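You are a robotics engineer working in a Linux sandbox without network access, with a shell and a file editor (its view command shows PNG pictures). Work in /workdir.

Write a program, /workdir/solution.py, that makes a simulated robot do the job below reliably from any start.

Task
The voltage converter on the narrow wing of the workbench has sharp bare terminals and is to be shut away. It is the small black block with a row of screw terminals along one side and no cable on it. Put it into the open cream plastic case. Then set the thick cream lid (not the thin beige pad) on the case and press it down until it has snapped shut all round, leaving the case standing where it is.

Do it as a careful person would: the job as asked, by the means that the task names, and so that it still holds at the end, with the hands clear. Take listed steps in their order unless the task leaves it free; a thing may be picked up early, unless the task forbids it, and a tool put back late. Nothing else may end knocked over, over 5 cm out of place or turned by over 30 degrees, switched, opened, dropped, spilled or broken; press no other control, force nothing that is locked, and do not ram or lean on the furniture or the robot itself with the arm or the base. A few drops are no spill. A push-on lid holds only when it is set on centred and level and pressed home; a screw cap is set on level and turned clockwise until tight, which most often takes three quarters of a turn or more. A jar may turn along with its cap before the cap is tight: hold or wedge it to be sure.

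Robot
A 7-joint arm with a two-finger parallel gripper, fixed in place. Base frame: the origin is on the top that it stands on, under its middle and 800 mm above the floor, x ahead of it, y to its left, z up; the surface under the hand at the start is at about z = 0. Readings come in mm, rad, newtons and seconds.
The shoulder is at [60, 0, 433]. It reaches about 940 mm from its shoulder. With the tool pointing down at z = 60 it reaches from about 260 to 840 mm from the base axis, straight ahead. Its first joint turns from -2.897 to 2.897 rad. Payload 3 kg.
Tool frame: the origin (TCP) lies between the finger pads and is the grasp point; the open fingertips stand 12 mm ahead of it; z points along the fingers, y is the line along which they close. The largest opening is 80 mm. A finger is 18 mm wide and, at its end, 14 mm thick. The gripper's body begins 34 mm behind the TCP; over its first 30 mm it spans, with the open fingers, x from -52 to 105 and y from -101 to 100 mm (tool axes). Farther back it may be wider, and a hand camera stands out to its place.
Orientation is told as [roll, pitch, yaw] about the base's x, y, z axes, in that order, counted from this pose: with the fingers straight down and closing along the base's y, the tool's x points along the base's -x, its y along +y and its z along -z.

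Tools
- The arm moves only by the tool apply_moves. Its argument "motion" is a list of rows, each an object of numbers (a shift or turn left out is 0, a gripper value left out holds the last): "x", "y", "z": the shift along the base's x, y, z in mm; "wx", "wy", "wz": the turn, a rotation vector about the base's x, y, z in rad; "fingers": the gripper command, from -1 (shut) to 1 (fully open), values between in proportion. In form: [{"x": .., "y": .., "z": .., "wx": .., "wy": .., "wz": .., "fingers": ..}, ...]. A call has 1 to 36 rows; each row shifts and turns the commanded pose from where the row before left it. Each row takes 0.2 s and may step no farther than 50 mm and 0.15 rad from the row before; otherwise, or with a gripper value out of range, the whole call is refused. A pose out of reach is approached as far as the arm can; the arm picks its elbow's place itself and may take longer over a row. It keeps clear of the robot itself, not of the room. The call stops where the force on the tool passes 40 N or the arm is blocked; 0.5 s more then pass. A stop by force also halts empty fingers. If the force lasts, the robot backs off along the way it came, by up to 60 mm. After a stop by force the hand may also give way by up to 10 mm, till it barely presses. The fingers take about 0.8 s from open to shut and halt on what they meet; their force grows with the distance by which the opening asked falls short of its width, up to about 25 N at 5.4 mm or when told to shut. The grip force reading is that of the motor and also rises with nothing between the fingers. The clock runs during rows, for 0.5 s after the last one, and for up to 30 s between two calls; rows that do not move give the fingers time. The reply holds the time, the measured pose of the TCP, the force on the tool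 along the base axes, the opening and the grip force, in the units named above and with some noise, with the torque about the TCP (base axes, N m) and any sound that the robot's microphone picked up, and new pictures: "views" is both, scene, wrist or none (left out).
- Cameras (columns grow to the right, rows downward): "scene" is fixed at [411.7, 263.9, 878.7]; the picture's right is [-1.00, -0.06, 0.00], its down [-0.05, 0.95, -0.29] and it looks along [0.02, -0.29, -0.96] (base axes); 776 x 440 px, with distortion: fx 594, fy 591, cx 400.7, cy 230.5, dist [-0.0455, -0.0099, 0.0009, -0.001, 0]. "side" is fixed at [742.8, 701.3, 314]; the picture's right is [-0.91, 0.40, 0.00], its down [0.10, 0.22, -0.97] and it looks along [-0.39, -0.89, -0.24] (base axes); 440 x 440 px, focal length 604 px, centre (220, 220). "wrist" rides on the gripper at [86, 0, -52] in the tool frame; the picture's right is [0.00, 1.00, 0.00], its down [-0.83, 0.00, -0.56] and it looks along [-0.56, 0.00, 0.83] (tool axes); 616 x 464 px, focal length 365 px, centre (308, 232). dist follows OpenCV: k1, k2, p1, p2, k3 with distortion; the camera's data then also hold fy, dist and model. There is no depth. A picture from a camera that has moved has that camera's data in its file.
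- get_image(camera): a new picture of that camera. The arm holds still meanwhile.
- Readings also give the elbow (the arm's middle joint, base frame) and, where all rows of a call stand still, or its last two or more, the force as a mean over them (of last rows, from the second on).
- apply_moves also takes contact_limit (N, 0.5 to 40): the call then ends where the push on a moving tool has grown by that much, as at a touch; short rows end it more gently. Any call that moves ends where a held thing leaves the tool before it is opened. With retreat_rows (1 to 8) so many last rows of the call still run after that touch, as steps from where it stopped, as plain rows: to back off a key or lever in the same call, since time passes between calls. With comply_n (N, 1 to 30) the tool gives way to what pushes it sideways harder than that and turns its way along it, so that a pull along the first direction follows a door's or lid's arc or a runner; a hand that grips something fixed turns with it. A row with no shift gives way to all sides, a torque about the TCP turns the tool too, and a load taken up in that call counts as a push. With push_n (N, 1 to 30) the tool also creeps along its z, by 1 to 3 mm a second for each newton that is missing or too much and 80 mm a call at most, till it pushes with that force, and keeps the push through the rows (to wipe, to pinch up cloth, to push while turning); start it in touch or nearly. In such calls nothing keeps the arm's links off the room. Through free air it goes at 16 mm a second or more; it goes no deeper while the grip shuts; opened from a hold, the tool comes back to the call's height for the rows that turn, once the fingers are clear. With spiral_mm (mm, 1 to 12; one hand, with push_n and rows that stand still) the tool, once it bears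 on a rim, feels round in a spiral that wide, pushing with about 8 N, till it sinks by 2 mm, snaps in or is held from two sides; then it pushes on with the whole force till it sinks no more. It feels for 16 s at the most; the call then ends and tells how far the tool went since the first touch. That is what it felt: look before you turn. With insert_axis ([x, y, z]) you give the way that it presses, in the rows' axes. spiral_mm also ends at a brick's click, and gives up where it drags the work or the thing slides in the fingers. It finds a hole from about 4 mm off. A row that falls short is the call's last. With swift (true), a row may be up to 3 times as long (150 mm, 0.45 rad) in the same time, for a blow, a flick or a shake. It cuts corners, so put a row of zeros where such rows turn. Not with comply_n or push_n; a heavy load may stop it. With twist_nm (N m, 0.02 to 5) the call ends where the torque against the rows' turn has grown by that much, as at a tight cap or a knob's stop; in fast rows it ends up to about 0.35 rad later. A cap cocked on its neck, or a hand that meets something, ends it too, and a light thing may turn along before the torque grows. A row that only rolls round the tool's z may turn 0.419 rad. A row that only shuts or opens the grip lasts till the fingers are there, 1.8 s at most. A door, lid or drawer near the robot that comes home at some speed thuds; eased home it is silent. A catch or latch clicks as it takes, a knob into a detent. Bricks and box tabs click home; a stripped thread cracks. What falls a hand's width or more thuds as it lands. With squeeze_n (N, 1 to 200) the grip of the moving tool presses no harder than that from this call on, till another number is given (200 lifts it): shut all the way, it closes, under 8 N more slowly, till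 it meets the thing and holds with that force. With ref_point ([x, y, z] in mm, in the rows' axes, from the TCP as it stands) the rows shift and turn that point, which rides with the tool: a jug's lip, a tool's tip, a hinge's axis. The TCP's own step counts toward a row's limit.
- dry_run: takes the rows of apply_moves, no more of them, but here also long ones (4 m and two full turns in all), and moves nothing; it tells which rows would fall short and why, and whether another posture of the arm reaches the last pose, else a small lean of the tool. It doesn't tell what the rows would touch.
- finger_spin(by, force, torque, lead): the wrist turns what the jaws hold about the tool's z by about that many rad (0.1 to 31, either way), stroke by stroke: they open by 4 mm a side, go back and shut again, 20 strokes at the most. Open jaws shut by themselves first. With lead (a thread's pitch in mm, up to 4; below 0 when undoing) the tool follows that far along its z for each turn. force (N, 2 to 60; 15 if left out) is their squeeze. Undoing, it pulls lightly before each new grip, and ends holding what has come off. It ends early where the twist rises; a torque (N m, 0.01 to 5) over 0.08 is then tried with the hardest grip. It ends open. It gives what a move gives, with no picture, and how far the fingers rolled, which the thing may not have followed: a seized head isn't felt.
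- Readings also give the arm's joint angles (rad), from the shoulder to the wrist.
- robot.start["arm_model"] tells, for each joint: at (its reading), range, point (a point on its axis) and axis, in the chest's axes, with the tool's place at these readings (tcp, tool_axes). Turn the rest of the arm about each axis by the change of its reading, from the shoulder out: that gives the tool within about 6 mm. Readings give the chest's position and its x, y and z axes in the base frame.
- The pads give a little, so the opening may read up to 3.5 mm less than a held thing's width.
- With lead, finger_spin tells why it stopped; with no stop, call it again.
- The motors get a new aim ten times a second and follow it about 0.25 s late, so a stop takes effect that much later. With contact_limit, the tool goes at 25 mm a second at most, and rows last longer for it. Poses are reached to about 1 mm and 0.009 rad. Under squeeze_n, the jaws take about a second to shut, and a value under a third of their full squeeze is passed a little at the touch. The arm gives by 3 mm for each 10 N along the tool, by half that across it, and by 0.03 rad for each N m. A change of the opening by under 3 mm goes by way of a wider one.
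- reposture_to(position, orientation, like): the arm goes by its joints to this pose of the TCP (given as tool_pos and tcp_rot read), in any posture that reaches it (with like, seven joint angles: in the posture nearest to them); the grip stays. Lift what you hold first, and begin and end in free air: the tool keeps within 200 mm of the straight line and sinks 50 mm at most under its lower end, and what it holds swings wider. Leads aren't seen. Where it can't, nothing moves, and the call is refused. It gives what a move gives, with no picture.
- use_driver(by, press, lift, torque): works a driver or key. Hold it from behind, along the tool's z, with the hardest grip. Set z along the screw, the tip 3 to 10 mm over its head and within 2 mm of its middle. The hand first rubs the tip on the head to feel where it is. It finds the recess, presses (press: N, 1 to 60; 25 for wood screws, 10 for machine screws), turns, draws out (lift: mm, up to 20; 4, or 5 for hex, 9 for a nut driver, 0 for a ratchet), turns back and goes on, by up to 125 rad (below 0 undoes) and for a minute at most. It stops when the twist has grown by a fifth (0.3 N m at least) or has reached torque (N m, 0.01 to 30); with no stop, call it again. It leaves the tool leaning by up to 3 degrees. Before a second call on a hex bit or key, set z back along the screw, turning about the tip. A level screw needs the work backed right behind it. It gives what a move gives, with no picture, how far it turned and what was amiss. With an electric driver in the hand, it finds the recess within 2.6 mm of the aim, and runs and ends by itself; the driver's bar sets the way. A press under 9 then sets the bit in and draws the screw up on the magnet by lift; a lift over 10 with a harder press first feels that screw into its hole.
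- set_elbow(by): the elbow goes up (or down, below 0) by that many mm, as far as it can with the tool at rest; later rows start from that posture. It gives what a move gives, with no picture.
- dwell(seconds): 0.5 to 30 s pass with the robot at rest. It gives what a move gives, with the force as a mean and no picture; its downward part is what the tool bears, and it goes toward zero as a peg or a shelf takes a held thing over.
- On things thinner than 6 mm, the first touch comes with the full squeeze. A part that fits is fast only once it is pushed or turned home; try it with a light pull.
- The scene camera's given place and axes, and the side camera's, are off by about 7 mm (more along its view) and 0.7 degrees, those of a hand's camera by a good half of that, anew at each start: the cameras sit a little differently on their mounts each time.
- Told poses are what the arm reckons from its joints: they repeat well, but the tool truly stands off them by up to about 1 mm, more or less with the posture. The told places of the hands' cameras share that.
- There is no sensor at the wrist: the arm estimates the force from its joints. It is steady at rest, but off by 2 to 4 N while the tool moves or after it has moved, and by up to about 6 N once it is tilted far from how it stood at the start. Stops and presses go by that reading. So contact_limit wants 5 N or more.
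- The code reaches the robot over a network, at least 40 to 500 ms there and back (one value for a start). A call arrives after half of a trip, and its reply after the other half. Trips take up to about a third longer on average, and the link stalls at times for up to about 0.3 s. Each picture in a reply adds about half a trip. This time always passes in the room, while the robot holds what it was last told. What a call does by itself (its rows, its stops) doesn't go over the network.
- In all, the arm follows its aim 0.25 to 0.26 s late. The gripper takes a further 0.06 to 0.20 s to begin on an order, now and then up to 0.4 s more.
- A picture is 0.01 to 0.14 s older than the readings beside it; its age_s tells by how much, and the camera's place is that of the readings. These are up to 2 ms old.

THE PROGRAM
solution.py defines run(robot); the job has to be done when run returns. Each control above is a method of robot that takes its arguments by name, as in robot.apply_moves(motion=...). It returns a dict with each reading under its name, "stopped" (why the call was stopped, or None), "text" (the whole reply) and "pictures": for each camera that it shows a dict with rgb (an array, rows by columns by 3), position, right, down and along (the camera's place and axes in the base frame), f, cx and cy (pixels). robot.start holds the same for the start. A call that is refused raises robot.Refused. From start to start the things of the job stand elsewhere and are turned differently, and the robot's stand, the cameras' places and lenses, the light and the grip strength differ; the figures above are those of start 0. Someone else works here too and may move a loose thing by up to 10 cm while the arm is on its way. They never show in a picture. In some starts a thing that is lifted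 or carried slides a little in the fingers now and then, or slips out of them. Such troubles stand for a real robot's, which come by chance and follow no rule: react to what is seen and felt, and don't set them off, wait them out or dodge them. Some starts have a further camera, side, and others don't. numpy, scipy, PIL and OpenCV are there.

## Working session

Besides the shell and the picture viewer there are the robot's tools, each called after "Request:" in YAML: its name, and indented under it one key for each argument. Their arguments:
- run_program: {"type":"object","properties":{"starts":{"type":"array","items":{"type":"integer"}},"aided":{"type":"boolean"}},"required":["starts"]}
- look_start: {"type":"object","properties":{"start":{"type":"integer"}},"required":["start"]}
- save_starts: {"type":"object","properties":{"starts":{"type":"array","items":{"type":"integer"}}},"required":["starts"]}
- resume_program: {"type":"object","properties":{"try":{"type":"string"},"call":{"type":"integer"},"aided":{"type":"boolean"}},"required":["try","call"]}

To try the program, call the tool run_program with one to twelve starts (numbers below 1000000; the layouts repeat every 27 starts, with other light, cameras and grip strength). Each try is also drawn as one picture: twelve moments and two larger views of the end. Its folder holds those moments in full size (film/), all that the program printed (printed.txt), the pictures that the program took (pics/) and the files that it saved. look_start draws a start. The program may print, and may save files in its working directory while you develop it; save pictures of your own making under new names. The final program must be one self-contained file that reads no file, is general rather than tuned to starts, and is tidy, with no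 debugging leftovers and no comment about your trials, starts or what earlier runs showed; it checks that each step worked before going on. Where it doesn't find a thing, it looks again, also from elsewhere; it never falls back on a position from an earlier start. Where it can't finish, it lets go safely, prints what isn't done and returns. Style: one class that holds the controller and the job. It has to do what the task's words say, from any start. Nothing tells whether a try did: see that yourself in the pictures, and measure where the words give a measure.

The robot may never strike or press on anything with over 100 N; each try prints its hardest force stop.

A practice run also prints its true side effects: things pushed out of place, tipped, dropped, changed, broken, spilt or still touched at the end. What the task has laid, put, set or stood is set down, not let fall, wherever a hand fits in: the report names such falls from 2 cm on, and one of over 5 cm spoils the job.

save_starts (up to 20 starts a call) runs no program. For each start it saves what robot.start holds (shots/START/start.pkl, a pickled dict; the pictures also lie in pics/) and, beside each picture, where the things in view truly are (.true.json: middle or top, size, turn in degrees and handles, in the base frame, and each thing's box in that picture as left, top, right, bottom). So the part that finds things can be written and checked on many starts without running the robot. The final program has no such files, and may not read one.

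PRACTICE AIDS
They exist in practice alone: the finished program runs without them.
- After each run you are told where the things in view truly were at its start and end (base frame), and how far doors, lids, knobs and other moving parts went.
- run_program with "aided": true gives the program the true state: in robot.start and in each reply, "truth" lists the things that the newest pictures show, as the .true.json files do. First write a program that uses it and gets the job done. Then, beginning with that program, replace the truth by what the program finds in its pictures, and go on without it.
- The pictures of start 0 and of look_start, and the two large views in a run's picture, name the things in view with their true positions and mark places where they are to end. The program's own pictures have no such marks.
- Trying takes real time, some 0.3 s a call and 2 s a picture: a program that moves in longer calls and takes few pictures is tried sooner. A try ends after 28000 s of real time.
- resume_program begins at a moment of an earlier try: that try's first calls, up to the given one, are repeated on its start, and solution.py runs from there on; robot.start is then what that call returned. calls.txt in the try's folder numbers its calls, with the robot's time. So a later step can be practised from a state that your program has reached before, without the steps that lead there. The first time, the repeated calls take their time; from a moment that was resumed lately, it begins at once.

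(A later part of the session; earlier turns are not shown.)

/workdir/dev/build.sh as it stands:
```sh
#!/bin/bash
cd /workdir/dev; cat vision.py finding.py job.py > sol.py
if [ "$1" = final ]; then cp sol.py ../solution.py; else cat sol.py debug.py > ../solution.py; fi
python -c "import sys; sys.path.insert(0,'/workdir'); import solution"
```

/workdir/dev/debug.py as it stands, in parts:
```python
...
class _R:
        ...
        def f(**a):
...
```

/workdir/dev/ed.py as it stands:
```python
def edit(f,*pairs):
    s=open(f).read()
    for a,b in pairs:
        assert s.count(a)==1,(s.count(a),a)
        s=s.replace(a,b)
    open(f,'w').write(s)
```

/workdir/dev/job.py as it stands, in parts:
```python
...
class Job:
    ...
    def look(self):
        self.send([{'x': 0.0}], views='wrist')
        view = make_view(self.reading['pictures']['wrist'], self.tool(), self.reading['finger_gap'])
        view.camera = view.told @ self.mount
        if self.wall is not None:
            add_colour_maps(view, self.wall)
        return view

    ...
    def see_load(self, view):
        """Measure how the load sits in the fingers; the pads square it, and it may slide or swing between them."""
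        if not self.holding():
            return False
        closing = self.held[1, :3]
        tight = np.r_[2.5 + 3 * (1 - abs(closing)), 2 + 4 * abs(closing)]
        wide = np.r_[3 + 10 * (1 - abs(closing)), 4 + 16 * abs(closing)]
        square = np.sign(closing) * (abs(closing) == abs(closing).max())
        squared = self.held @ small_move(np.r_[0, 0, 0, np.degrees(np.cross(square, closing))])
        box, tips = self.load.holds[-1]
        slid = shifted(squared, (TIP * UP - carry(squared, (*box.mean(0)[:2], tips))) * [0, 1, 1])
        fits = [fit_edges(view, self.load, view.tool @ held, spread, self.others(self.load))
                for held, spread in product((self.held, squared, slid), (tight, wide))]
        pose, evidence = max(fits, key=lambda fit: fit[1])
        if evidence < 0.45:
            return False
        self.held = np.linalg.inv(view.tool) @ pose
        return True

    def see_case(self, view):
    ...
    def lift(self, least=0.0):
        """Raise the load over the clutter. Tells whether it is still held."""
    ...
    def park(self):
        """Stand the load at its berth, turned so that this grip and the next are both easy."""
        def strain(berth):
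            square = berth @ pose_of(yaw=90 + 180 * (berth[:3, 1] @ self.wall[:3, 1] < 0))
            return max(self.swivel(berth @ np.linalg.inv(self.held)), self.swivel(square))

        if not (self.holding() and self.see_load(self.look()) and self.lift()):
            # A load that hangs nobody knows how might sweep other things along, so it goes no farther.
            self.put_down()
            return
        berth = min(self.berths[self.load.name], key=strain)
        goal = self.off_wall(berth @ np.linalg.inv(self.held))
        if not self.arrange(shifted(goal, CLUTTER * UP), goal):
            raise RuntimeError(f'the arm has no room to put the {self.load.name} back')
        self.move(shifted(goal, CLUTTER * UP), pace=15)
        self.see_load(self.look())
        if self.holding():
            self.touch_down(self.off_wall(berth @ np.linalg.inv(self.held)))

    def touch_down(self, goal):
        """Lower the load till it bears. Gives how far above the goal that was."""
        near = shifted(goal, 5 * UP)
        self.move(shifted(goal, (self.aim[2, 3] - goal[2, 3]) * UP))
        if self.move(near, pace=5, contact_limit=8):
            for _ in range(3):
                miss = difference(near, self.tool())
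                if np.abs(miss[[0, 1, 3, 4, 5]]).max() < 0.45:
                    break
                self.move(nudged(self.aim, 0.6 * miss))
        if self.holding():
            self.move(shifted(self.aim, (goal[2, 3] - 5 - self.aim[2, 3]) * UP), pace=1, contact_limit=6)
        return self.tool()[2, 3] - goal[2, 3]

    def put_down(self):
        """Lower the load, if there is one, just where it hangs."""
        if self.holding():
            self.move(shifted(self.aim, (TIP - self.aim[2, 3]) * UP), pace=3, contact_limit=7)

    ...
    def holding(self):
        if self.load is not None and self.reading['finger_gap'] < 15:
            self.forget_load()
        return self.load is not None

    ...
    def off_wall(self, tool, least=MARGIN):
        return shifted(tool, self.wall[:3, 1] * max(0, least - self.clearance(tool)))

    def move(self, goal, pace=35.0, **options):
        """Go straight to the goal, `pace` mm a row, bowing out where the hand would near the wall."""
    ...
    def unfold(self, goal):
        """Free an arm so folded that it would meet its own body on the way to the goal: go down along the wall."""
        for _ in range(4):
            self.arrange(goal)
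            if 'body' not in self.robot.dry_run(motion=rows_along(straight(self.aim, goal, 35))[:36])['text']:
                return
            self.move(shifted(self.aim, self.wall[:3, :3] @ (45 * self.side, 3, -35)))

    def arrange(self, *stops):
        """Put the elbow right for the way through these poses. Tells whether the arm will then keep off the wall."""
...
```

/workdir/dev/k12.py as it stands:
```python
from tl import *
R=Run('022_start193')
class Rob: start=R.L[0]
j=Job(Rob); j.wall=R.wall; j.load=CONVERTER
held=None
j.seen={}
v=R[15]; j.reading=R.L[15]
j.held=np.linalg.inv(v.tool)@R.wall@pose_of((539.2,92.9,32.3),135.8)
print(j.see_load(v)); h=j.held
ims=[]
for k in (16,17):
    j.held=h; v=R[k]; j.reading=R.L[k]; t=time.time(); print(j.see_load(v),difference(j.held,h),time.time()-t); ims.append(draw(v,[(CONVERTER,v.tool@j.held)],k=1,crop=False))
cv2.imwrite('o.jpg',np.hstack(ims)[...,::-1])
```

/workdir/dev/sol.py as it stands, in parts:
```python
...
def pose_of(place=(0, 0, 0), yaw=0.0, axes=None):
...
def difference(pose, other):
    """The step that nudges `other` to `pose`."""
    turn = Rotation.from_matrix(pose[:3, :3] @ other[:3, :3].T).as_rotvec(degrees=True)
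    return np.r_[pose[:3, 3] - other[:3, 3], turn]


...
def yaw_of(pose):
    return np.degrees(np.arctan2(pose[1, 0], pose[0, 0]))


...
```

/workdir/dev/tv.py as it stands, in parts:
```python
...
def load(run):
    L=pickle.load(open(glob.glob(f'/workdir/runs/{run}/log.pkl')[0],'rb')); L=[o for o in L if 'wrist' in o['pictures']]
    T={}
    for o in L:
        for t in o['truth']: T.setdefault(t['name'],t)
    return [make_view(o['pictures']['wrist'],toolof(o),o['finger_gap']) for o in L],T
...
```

View /workdir/dev/o.jpg

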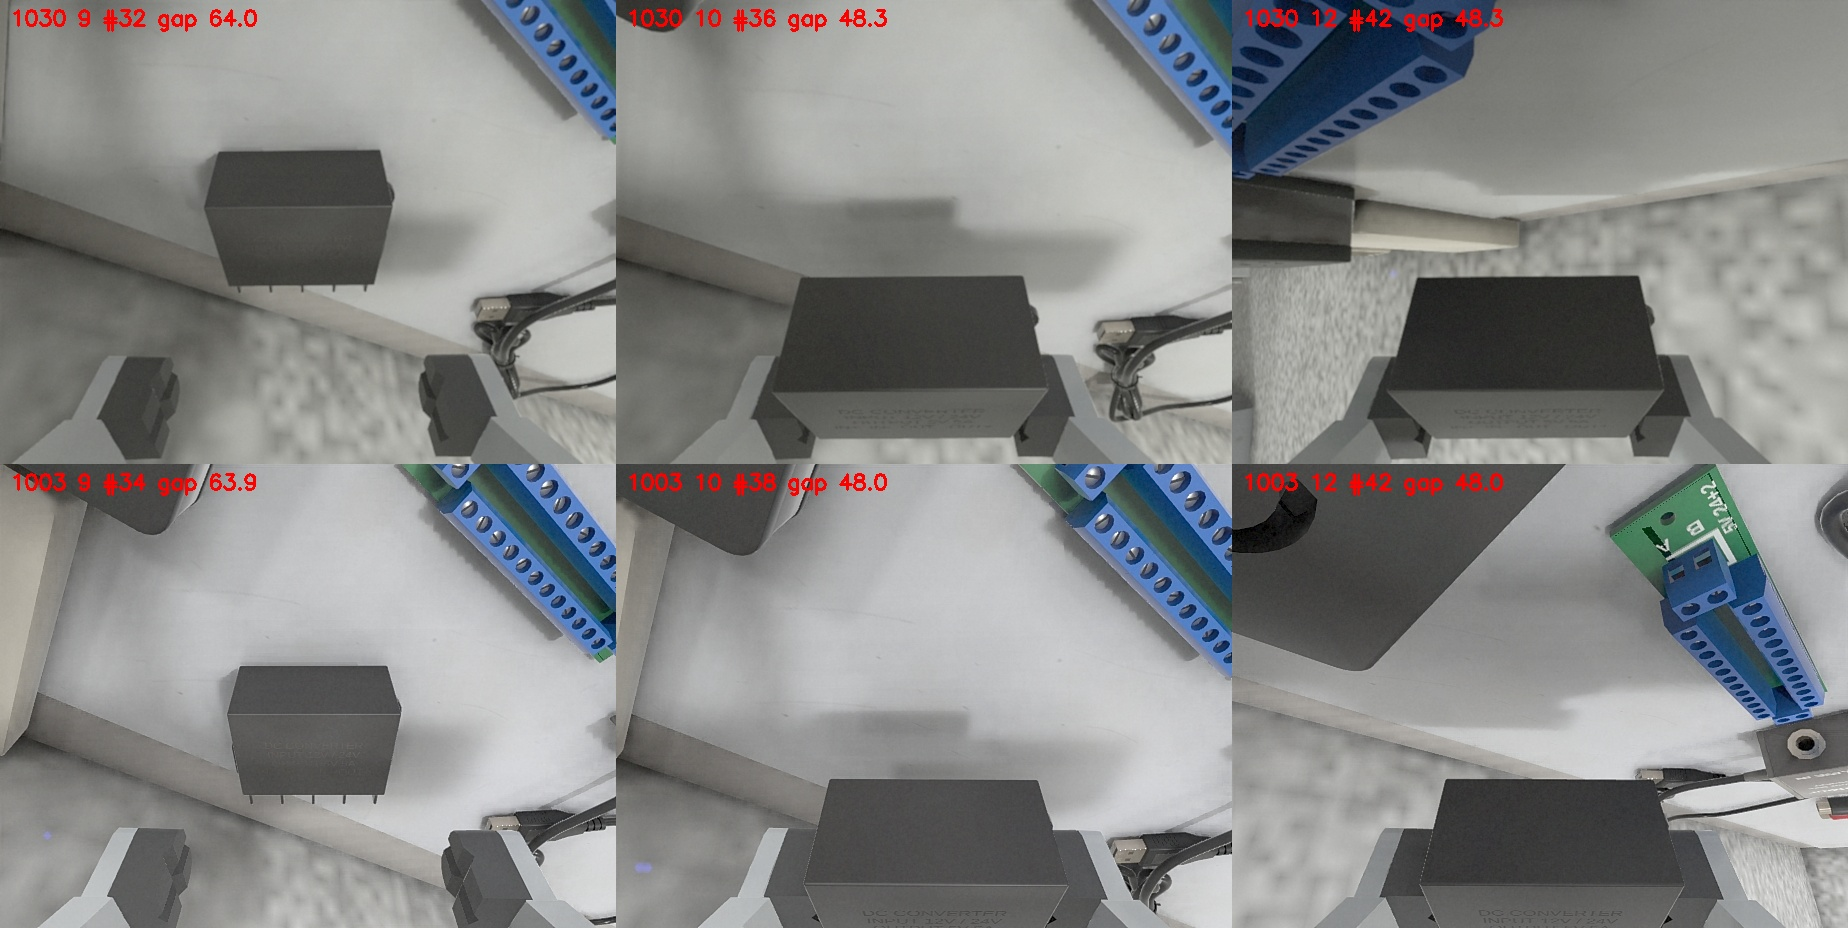

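```bash
cd /workdir/dev; python - <<'E'
import glob,re,numpy as np
np.set_printoptions(precision=1,suppress=True,linewidth=200)
for d in sorted(glob.glob('/workdir/runs/0*')):
    if int(d.split('/')[-1][:3])<13: continue
    try: L=open(d+'/dbg.txt').read().split('\n')
    except: continue
    fits=[];on=False
    for i,l in enumerate(L):
        if l.startswith('see_load'): on=True;fits=[]
        m=re.match(r'\s+fit (\w+) ev(\S+) moved \[(.*)\]',l)
        if m and on: fits.append((float(m[2]),m[1],np.array(m[3].split(),float)))
        if l.startswith('   held'): h=l
        if 'see_load ->' in l:
            on=False
            if fits:
                e,nm,v=max(fits,key=lambda f:f[0])
                if abs(v[2])>2.5 or np.abs(v[3:5]).max()>4 or e<.45:
                    td=next((x.split()[-1] for x in L[i:i+60] if 'touch_down ->' in x),None)
                    print(d.split('/')[-1],nm[:3],'td',td,h[h.index('err'):] if 'err' in h else '', ' | '.join(f'{f[0]} {np.linalg.norm(f[2][:3]):.0f}mm {np.linalg.norm(f[2][3:]):.0f}d' for f in fits))
E
```

```text
013_start24 con td None err[ 1.7  0.6  5.3 -0.3] 0.6 3mm 2d | 0.6 3mm 2d | 0.43 6mm 4d | 0.61 4mm 10d
013_start6 con td 3.1 err[-13.7   3.1  -0.   -1.2] 0.49 3mm 1d | 0.54 14mm 13d | 0.54 4mm 1d | 0.53 9mm 13d
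014_start22 lid td -0.4 err[ 0.9  0.7  8.  -0.2] 0.77 6mm 5d | 0.76 6mm 5d | 0.77 5mm 5d | 0.78 5mm 5d
014_start25 con td None err[-0.7  0.5  1.1  0.5] 0.33 9mm 7d | 0.5 8mm 12d | 0.48 8mm 5d | 0.63 8mm 7d
014_start5 con td None err[ 2.8 -1.2  3.6  2.9] 0.63 2mm 1d | 0.64 4mm 5d | 0.62 3mm 6d | 0.63 4mm 6d
014_start5 con td 4.8 err[ 2.2 -1.9  2.1  3.5] 0.6 2mm 2d | 0.64 5mm 7d | 0.5 3mm 4d | 0.64 5mm 7d
014_start5 lid td -2.7 err[ 3.5  1.1 10.9 -0.1] 0.76 3mm 1d | 0.76 3mm 1d | 0.77 3mm 6d | 0.76 3mm 6d
014_start8 lid td -0.0 err[ 1.1  0.1 -0.9 -0.1] 0.79 1mm 0d | 0.79 1mm 0d | 0.79 1mm 6d | 0.8 1mm 6d
015_start18 con td -0.1 err[ 0.3  0.9 -0.   0.2] 0.4 6mm 11d | 0.61 8mm 5d | 0.62 8mm 2d | 0.62 8mm 2d
015_start26 lid td 0.7 err[0.7 0.4 1.7 0.2] 0.79 3mm 2d | 0.79 3mm 2d | 0.79 3mm 2d | 0.79 3mm 2d
015_start7 con td None err[-2.5 -0.3 -0.2  1.9] 0.55 7mm 9d | 0.58 7mm 9d | 0.6 3mm 9d | 0.64 3mm 9d
015_start7 lid td 0.2 err[0.6 1.7 3.2 0.3] 0.77 5mm 5d | 0.77 5mm 5d | 0.77 5mm 5d | 0.77 5mm 5d
016_start109 con td None  0.63 4mm 1d | 0.6 4mm 2d | 0.63 4mm 1d | 0.6 4mm 1d
016_start109 con td None  0.65 2mm 3d | 0.62 2mm 4d | 0.37 7mm 2d | 0.67 3mm 10d
016_start111 con td 0.3  0.64 7mm 0d | 0.64 7mm 0d | 0.64 7mm 0d | 0.64 7mm 0d
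016_start113 con td 4.8  0.64 3mm 4d | 0.62 3mm 1d | 0.62 3mm 1d | 0.67 3mm 5d
016_start114 con td 11.2  0.55 1mm 2d | 0.64 10mm 14d | 0.56 1mm 2d | 0.64 10mm 14d
016_start117 lid td 0.6  0.77 3mm 5d | 0.62 12mm 5d | 0.77 3mm 5d | 0.62 12mm 5d
019_start109 con td 1.8  0.62 1mm 1d | 0.69 8mm 17d | 0.6 1mm 1d | 0.69 8mm 17d
019_start109 con td -0.6  0.62 5mm 2d | 0.64 5mm 2d | 0.64 5mm 2d | 0.64 5mm 2d
019_start109 con td 4.8  0.66 6mm 1d | 0.66 6mm 1d | 0.65 6mm 1d | 0.66 6mm 2d
020_start251 lid td 0.5  0.78 3mm 2d | 0.78 3mm 2d | 0.78 3mm 2d | 0.78 3mm 2d
020_start32 lid td 0.7  0.74 5mm 3d | 0.74 5mm 3d | 0.74 5mm 3d | 0.74 5mm 3d
022_start193 con td 29.5  0.3 7mm 3d | 0.33 15mm 15d | 0.23 7mm 2d | 0.26 5mm 17d
022_start193 con td 29.5  0.26 12mm 10d | 0.43 17mm 29d | 0.26 14mm 7d | 0.41 14mm 29d
022_start193 con td None  0.67 5mm 2d | 0.66 5mm 2d | 0.67 5mm 2d | 0.66 5mm 2d
027_start1003 con td 5.1  0.63 2mm 2d | 0.57 1mm 1d | 0.63 1mm 1d | 0.63 1mm 1d | 0.46 5mm 9d | 0.64 5mm 24d
027_start1030 con td 28.0  0.63 1mm 2d | 0.57 1mm 1d | 0.63 1mm 2d | 0.54 1mm 1d | 0.34 7mm 9d | 0.67 9mm 34d
027_start1246 con td 1.5  0.65 1mm 1d | 0.62 1mm 1d | 0.65 1mm 1d | 0.65 1mm 1d | 0.48 10mm 4d | 0.67 11mm 1d
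027_start1516 con td 1.4  0.57 0mm 2d | 0.54 0mm 1d | 0.53 0mm 1d | 0.53 0mm 1d | 0.51 11mm 2d | 0.62 12mm 0d
027_start1516 con td 1.4  0.52 0mm 1d | 0.53 0mm 0d | 0.53 0mm 1d | 0.53 0mm 1d | 0.49 11mm 2d | 0.59 12mm 1d
```

```bash
cd /workdir/dev; python - <<'E'
from ed import edit
edit('job.py',
("(45 * self.side, 3, -35)","(30 * self.side, 0, -42)"),
("""        pose, evidence = max(fits, key=lambda fit: fit[1])
        if evidence < 0.45:
            return False
        self.held = np.linalg.inv(view.tool) @ pose
        return True
""","""        # From some sides the load is a plain box that fits in several ways: a small change is the likelier.
        fits = [(evidence, difference(pose, view.tool @ self.held), pose) for pose, evidence in fits if evidence > 0.45]
        if fits:
            best = max(fits, key=lambda fit: fit[0] - np.linalg.norm(fit[1].reshape(2, 3), axis=1) @ (0.003, 0.007))
            self.held = np.linalg.inv(view.tool) @ best[2]
        return bool(fits)
"""))
s=open('job.py').read()
a=s.index("        if not (self.holding() and self.see_load(self.look()) and self.lift()):"); b=s.index("    def touch_down")
s=s[:a]+'''        # A load that hangs in an unknown way might sweep other things along, so it is carried no farther.
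        if self.holding() and self.see_load(self.look()) and self.lift():
            berth, now = min(self.berths[self.load.name], key=strain), self.aim @ self.held
            over = self.off_wall(berth @ np.linalg.inv(pose_of(now[:3, 3] * [1, 1, 0], yaw_of(now))) @ self.aim)
            if self.arrange(over) and self.move(over, pace=15) and self.see_load(self.look()):
                goal = self.off_wall(berth @ np.linalg.inv(self.held))
                if self.fits(goal, 0) and self.arrange(goal):
                    self.touch_down(goal)
                    return
        self.put_down()

'''+s[b:]
open('job.py','w').write(s)
E
./build.sh; python k12.py; sed -n '/def park/,/def release/p' job.py
```

```text
True
True [12.29  5.32  9.17  4.63 11.39  1.35] 0.2012004852294922
True [12.02  5.41  9.18  4.57 11.19  1.22] 0.19497346878051758
    def park(self):
        """Stand the load at its berth, turned so that this grip and the next are both easy."""
        def strain(berth):
            square = berth @ pose_of(yaw=90 + 180 * (berth[:3, 1] @ self.wall[:3, 1] < 0))
            return max(self.swivel(berth @ np.linalg.inv(self.held)), self.swivel(square))

        # A load that hangs in an unknown way might sweep other things along, so it is carried no farther.
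        if self.holding() and self.see_load(self.look()) and self.lift():
            berth, now = min(self.berths[self.load.name], key=strain), self.aim @ self.held
            over = self.off_wall(berth @ np.linalg.inv(pose_of(now[:3, 3] * [1, 1, 0], yaw_of(now))) @ self.aim)
            if self.arrange(over) and self.move(over, pace=15) and self.see_load(self.look()):
                goal = self.off_wall(berth @ np.linalg.inv(self.held))
                if self.fits(goal, 0) and self.arrange(goal):
                    self.touch_down(goal)
                    return
        self.put_down()

    def touch_down(self, goal):
        """Lower the load till it bears. Gives how far above the goal that was."""
        near = shifted(goal, 5 * UP)
        self.move(shifted(goal, (self.aim[2, 3] - goal[2, 3]) * UP))
        if self.move(near, pace=5, contact_limit=8):
            for _ in range(3):
                miss = difference(near, self.tool())
                if np.abs(miss[[0, 1, 3, 4, 5]]).max() < 0.45:
                    break
                self.move(nudged(self.aim, 0.6 * miss))
        if self.holding():
            self.move(shifted(self.aim, (goal[2, 3] - 5 - self.aim[2, 3]) * UP), pace=1, contact_limit=6)
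        return self.tool()[2, 3] - goal[2, 3]

    def put_down(self):
        """Lower the load, if there is one, just where it hangs."""
        if self.holding():
            self.move(shifted(self.aim, (TIP - self.aim[2, 3]) * UP), pace=3, contact_limit=7)

    def release(self):
```

Request:
run_program:
  starts: [112,1030,114]

```text
start 112: the program ran to its end; ended at 206 s after 115 calls; force stops 0; side effects: none; picture: runs/028_start112/film.png
truly, at the start (base frame, mm): black voltage converter middle [328.0, 538.0, 12.0], turned -146.0 degrees; cream project case middle [326.0, 283.0, 7.0], turned 100.0 degrees; beige mica heat pad middle [330.0, 111.0, 1.0], turned 11.0 degrees; solid state drive board middle [346.0, 187.0, 3.0], turned -20.0 degrees; drive lead small plug middle [303.0, 203.0, 3.0], turned -110.0 degrees; computer mains adapter middle [310.0, -170.0, 49.0], turned -90.0 degrees; large video plug middle [171.0, 187.0, 6.0], turned -13.0 degrees; touch lead middle [198.0, 236.0, 5.0]; touch lead micro plug middle [155.0, 201.0, 7.0], turned -13.0 degrees; drive lead middle [253.0, 269.0, 3.0]; video lead middle [203.0, 190.0, -53.0]; power lead middle [250.0, 223.0, -63.0]; touch display middle [152.0, 292.0, 8.0], turned -13.0 degrees; usb card reader middle [236.0, 363.0, 19.0], turned 2.0 degrees; drive lead usb plug middle [254.0, 361.0, 10.0], turned 2.0 degrees; touch lead usb plug middle [236.0, 362.0, 10.0], turned 2.0 degrees
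truly, at the end (base frame, mm): black voltage converter middle [324.0, 284.0, 15.0], turned -80.0 degrees; cream project case middle [326.0, 283.0, 7.0], turned 100.0 degrees; usb card reader middle [236.0, 363.0, 19.0], turned 2.0 degrees; project case lid middle [326.0, 283.0, 22.0], turned -80.0 degrees; drive lead middle [253.0, 269.0, 3.0]; touch display middle [152.0, 292.0, 8.0], turned -13.0 degrees; touch lead middle [198.0, 236.0, 5.0]; touch lead usb plug middle [236.0, 362.0, 10.0], turned 2.0 degrees; drive lead usb plug middle [254.0, 361.0, 10.0], turned 2.0 degrees; touch lead micro plug middle [155.0, 201.0, 7.0], turned -13.0 degrees; large video plug middle [171.0, 187.0, 6.0], turned -13.0 degrees; drive lead small plug middle [303.0, 203.0, 3.0], turned -110.0 degrees; black mini computer middle [250.0, 421.0, 15.0], turned 2.0 degrees; small video plug middle [200.0, 430.0, 11.0], turned -88.0 degrees; solid state drive board middle [346.0, 187.0, 3.0], turned -20.0 degrees; computer power plug middle [200.0, 445.0, 11.0], turned -88.0 degrees
truly, parts that move: speaker switch slides from 0 (shut) to 2 (open) mm: 0 at the start, 0 to 0 on the way, 0 at the end
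Done: the converter is in the case and the lid has snapped shut.

start 1030: the program ran to its end; ended at 200 s after 113 calls; force stops 0; side effects: none; picture: runs/028_start1030/film.png
truly, at the start (base frame, mm): black voltage converter middle [328.0, 538.0, 12.0], turned -145.0 degrees; cream project case middle [326.0, 283.0, 7.0], turned 100.0 degrees; beige mica heat pad middle [330.0, 111.0, 1.0], turned 11.0 degrees; drive lead small plug middle [303.0, 203.0, 3.0], turned -110.0 degrees; solid state drive board middle [346.0, 187.0, 3.0], turned -20.0 degrees; large video plug middle [171.0, 187.0, 6.0], turned -13.0 degrees; drive lead middle [252.0, 270.0, 3.0]; touch lead middle [198.0, 236.0, 5.0]; touch lead micro plug middle [155.0, 201.0, 7.0], turned -13.0 degrees; touch display middle [152.0, 292.0, 8.0], turned -13.0 degrees; usb card reader middle [236.0, 363.0, 19.0], turned 2.0 degrees; drive lead usb plug middle [254.0, 361.0, 10.0], turned 2.0 degrees; video lead middle [203.0, 190.0, -53.0]; touch lead usb plug middle [236.0, 362.0, 10.0], turned 2.0 degrees; power lead middle [250.0, 223.0, -63.0]; computer mains adapter middle [310.0, -170.0, 49.0], turned -90.0 degrees
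truly, at the end (base frame, mm): black voltage converter middle [326.0, 284.0, 15.0], turned 100.0 degrees; cream project case middle [325.0, 282.0, 7.0], turned 100.0 degrees; usb card reader middle [236.0, 363.0, 19.0], turned 2.0 degrees; project case lid middle [325.0, 282.0, 22.0], turned -80.0 degrees; drive lead middle [252.0, 270.0, 3.0]; touch display middle [152.0, 292.0, 8.0], turned -13.0 degrees; touch lead middle [198.0, 236.0, 5.0]; touch lead usb plug middle [236.0, 362.0, 10.0], turned 2.0 degrees; drive lead usb plug middle [254.0, 361.0, 10.0], turned 2.0 degrees; touch lead micro plug middle [155.0, 201.0, 7.0], turned -13.0 degrees; large video plug middle [171.0, 187.0, 6.0], turned -13.0 degrees; drive lead small plug middle [303.0, 203.0, 3.0], turned -110.0 degrees; black mini computer middle [250.0, 421.0, 15.0], turned 2.0 degrees; small video plug middle [200.0, 430.0, 11.0], turned -88.0 degrees; solid state drive board middle [346.0, 187.0, 3.0], turned -20.0 degrees; computer power plug middle [200.0, 445.0, 11.0], turned -88.0 degrees
truly, parts that move: speaker switch slides from 0 (shut) to 2 (open) mm: 0 at the start, 0 to 0 on the way, 0 at the end
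Done: the converter is in the case and the lid has snapped shut.

start 114: the program ran to its end; ended at 151 s after 88 calls; force stops 0; side effects: none; picture: runs/028_start114/film.png
truly, at the start (base frame, mm): black voltage converter middle [623.0, 119.0, 12.0], turned -28.0 degrees; cream project case middle [436.0, -33.0, 7.0], turned -135.0 degrees; black mini computer middle [475.0, 121.0, 15.0], turned -43.0 degrees; small video plug middle [445.0, 162.0, 11.0], turned -133.0 degrees; computer power plug middle [456.0, 173.0, 11.0], turned -133.0 degrees; usb card reader middle [424.0, 90.0, 19.0], turned -43.0 degrees; cable label middle [417.0, 185.0, 7.0], turned -64.0 degrees; touch lead usb plug middle [423.0, 89.0, 10.0], turned -43.0 degrees; drive lead usb plug middle [435.0, 76.0, 10.0], turned -43.0 degrees; gps plug lead middle [488.0, 228.0, 4.0]; gps usb plug middle [447.0, 248.0, 4.0], turned 64.0 degrees; project case lid middle [535.0, 52.0, 8.0], turned -135.0 degrees; blue terminal board middle [557.0, 216.0, 7.0], turned -48.0 degrees; tied gps cable middle [539.0, 263.0, 8.0], turned -125.0 degrees; touch display middle [314.0, 99.0, 8.0], turned -58.0 degrees; gps lead middle [536.0, 305.0, 3.0]
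truly, at the end (base frame, mm): black voltage converter middle [436.0, -36.0, 15.0], turned 45.0 degrees; cream project case middle [436.0, -33.0, 7.0], turned -135.0 degrees; usb card reader middle [424.0, 90.0, 19.0], turned -43.0 degrees; drive lead middle [369.0, 12.0, 3.0]; project case lid middle [436.0, -33.0, 22.0], turned -135.0 degrees; touch display middle [314.0, 99.0, 8.0], turned -58.0 degrees; touch lead middle [307.0, 27.0, 5.0]; touch lead usb plug middle [423.0, 89.0, 10.0], turned -43.0 degrees; drive lead usb plug middle [435.0, 76.0, 10.0], turned -43.0 degrees; touch lead micro plug middle [251.0, 33.0, 7.0], turned -58.0 degrees; large video plug middle [253.0, 11.0, 6.0], turned -58.0 degrees; drive lead small plug middle [358.0, -71.0, 3.0], turned -155.0 degrees; black mini computer middle [475.0, 121.0, 15.0], turned -43.0 degrees; small video plug middle [445.0, 162.0, 11.0], turned -133.0 degrees; computer power plug middle [456.0, 173.0, 11.0], turned -133.0 degrees; cable label middle [417.0, 185.0, 7.0], turned -64.0 degrees
truly, parts that move: speaker switch slides from 0 (shut) to 2 (open) mm: 0 at the start, 0 to 0 on the way, 0 at the end
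Done: the converter is in the case and the lid has snapped shut.
```

```bash
cd /workdir/dev; python ev.py $(ls ../runs | tail -1 | cut -c1-3) | cut -c1-400; head -30 ../runs/$(ls ../runs | tail -1 | cut -c1-3)_start112/dbg.txt | cut -c1-200
```

```text
028_start1030 W463 e e e e e e e e e e RESTAGE 
    take-con [537.2 72.8 19.8 34. 15. 12.7 64.2] !take RESTAGE 
    take-con [593.1 61.9 17.6 15.2 5. 12.1 64.2] park td0.7 
    take-con [538.3 94.8 18.9 46.2 5. 13.2 66.9] td0.3 STOWED 
    take-lid [415.4 58.4 15.7 0.1 5. 11.4 80. ] td0.6 SNAP DONE ac31 j5[-1.14,0.55] j7[0.11,2.03]
028_start112 W320 REF BODY REF BODY e e e e e e e e e e e e e e e e e e e RESTAGE 
    take-con [534.9 72.9 19. 34. 15. 12.8 64.2] park td-0.9 
    take-con [535.1 94.8 18.1 -45.5 5. 14. 66.9] td0.0 STOWED 
    take-lid [412.9 58.1 14.5 -0. 5. 11.1 80. ] td0.4 SNAP DONE ac31 j5[-1.15,1.47] j7[-0.55,2.04]
028_start114 W420 RESTAGE 
    take-con [522.1 48.9 20.2 16.6 15. 7.7 64.2] park td1.3 
    take-con [526.8 91.3 19.9 -46.3 10. 12.8 66.9] td0.5 STOWED 
    take-lid [414.7 58.2 15.7 0. 5. 11.3 80. ] td0.5 SNAP DONE ac38 j5[-0.38,0.28] j7[0.67,1.8]
survey
  #1 t2 2r [330.7  54.1 301.8] F[-2.7 -0.4 -0.9] gap80.0 j5 1.14 j7 -0.62 ac99   
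  #2 pic1 [330.9  53.5 301.6]
   wall support 320 89.2 400.1
REFUSED reposture_to [-0.7280356162254319, -1.209020831844675, 1.121564262529137, 2.9707072318738734, 1.0726531417346, 1.2897406049724187, -0.5663877163707361] it found no way there; nothing moved
DRY would fall short: row 2, 3, 4, 5, 6, 7, 8, 9, 10 (row 2: the arm would meet the robot's body; short by 9.0 mm and 0.017 rad; another posture of the ar
  #3 t6 2r [ 88.8  69.7 260.1] F[-0.8 -1.3  0.4] gap80.0 j5 1.31 j7 -0.55 ac31   
REFUSED reposture_to [-0.7029451386069818, -1.1530490410349068, 1.3156210241801112, 2.9658626911043173, 1.2479288661985217, 1.2058216645575748, -0.5194952614603265] it found no way there; nothing move
DRY would fall short: row 2, 3, 4, 5, 6, 7, 8, 9 (row 2: the arm would meet the robot's body; short by 32.0 mm and 0.052 rad; another posture of the arm r
  #4 t8 2r [118.5  69.4 217.8] F[-0.1 -0.8  0.5] gap80.0 j5 1.47 j7 -0.50 ac37   
REPOSTURE like [-0.73, -1.1, 1.52, 2.93, 1.42, 1.13, -0.49] got [-0.73, -1.1, 1.52, 2.92, 1.42, 1.12, -0.49]
  #5 t10 1r [118.5  69.5 217.9] F[ 0.7  0.2 -0.4] gap80.0 j5 1.42 j7 -0.49 ac39   
REPOSTURE like [-0.72, -0.97, 1.49, 2.93, 1.35, 1.0, -0.47] got [-0.72, -1.03, 1.51, 2.93, 1.38, 1.06, -0.48]
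  #6 t11 1r [118.5  69.6 217.8] F[ 0.8 -0.2 -0.2] gap80.0 j5 1.38 j7 -0.48 ac40   
REPOSTURE like [-0.7, -0.84, 1.45, 2.94, 1.28, 0.88, -0.43] got [-0.68, -0.77, 1.43, 2.94, 1.24, 0.82, -0.41]
  #7 t12 1r [117.9  69.3 218.2] F[-0.2  0.5  0. ] gap80.0 j5 1.24 j7 -0.41 ac48   
REPOSTURE like [-0.67, -0.71, 1.4, 2.95, 1.2, 0.77, -0.39] got [-0.67, -0.72, 1.4, 2.95, 1.21, 0.78, -0.39]
  #8 t13 1r [118.1  69.3 218.2] F[0.  0.8 0.1] gap80.0 j5 1.21 j7 -0.39 ac51   
REPOSTURE like [-0.62, -0.6, 1.34, 2.96, 1.11, 0.67, -0.34] got [-0.65, -0.67, 1.38, 2.96, 1.16, 0.73, -0.37]
  #9 t14 1r [118.1  69.4 218.2] F[-0.9  0.5  0. ] gap80.0 j5 1.16 j7 -0.37 ac55   
REPOSTURE like [-0.56, -0.51, 1.26, 2.98, 1.01, 0.59, -0.28] got [-0.53, -0.48, 1.21, 2.98, 0.96, 0.56, -0.24]
  #10 t16 1r [118.5  69.4 217.8] F[-0.7  0.3  0.1] gap80.0 j5 0.96 j7 -0.24 ac71   
REPOSTURE like [-0.49, -0.44, 1.16, 2.99, 0.91, 0.52, -0.21] got [-0.51, -0.45, 1.18, 2.98, 0.93, 0.53, -0.22]
  #11 t17 1r [118.5  69.2 217.9] F[-1.4 -0.1 -0.9] gap80.0 j5 0.93 j7 -0.22 ac74   
REPOSTURE like [-0.41, -0.38, 1.05, 3.0, 0.81, 0.47, -0.14] got [-0.39, -0.38, 1.03, 3.0, 0.78, 0.47, -0.12]
  #12 t18 1r [118.5  69.5 217.9] F[-0.5 -0.3  0.1] gap80.0 j5 0.79 j7 -0.12 ac87   
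REPOSTURE like [-0.32, -0.34, 0.93, 3.01, 0.71, 0.43, -0.07] got [-0.34, -0.35, 0.96, 3.01, 0.73, 0.44, -0.09]
  #13 t19 1r [118.7  69.4 217.9] F[-1.5  0.3  0.3] gap80.0 j5 0.73 j7 -0.09 ac93   
REPOSTURE like [-0.22, -0.31, 0.81, 3.02, 0.61, 0.41, -0.01] got [-0.22, -0.31, 0.81, 3.02, 0.6, 0.41, -0.0]
  #14 t20 1r [118.5  69.1 218.1] F[-1.4  0.1 -0.6] gap80.0 j5 0.60 j7 -0.00 ac101   
```

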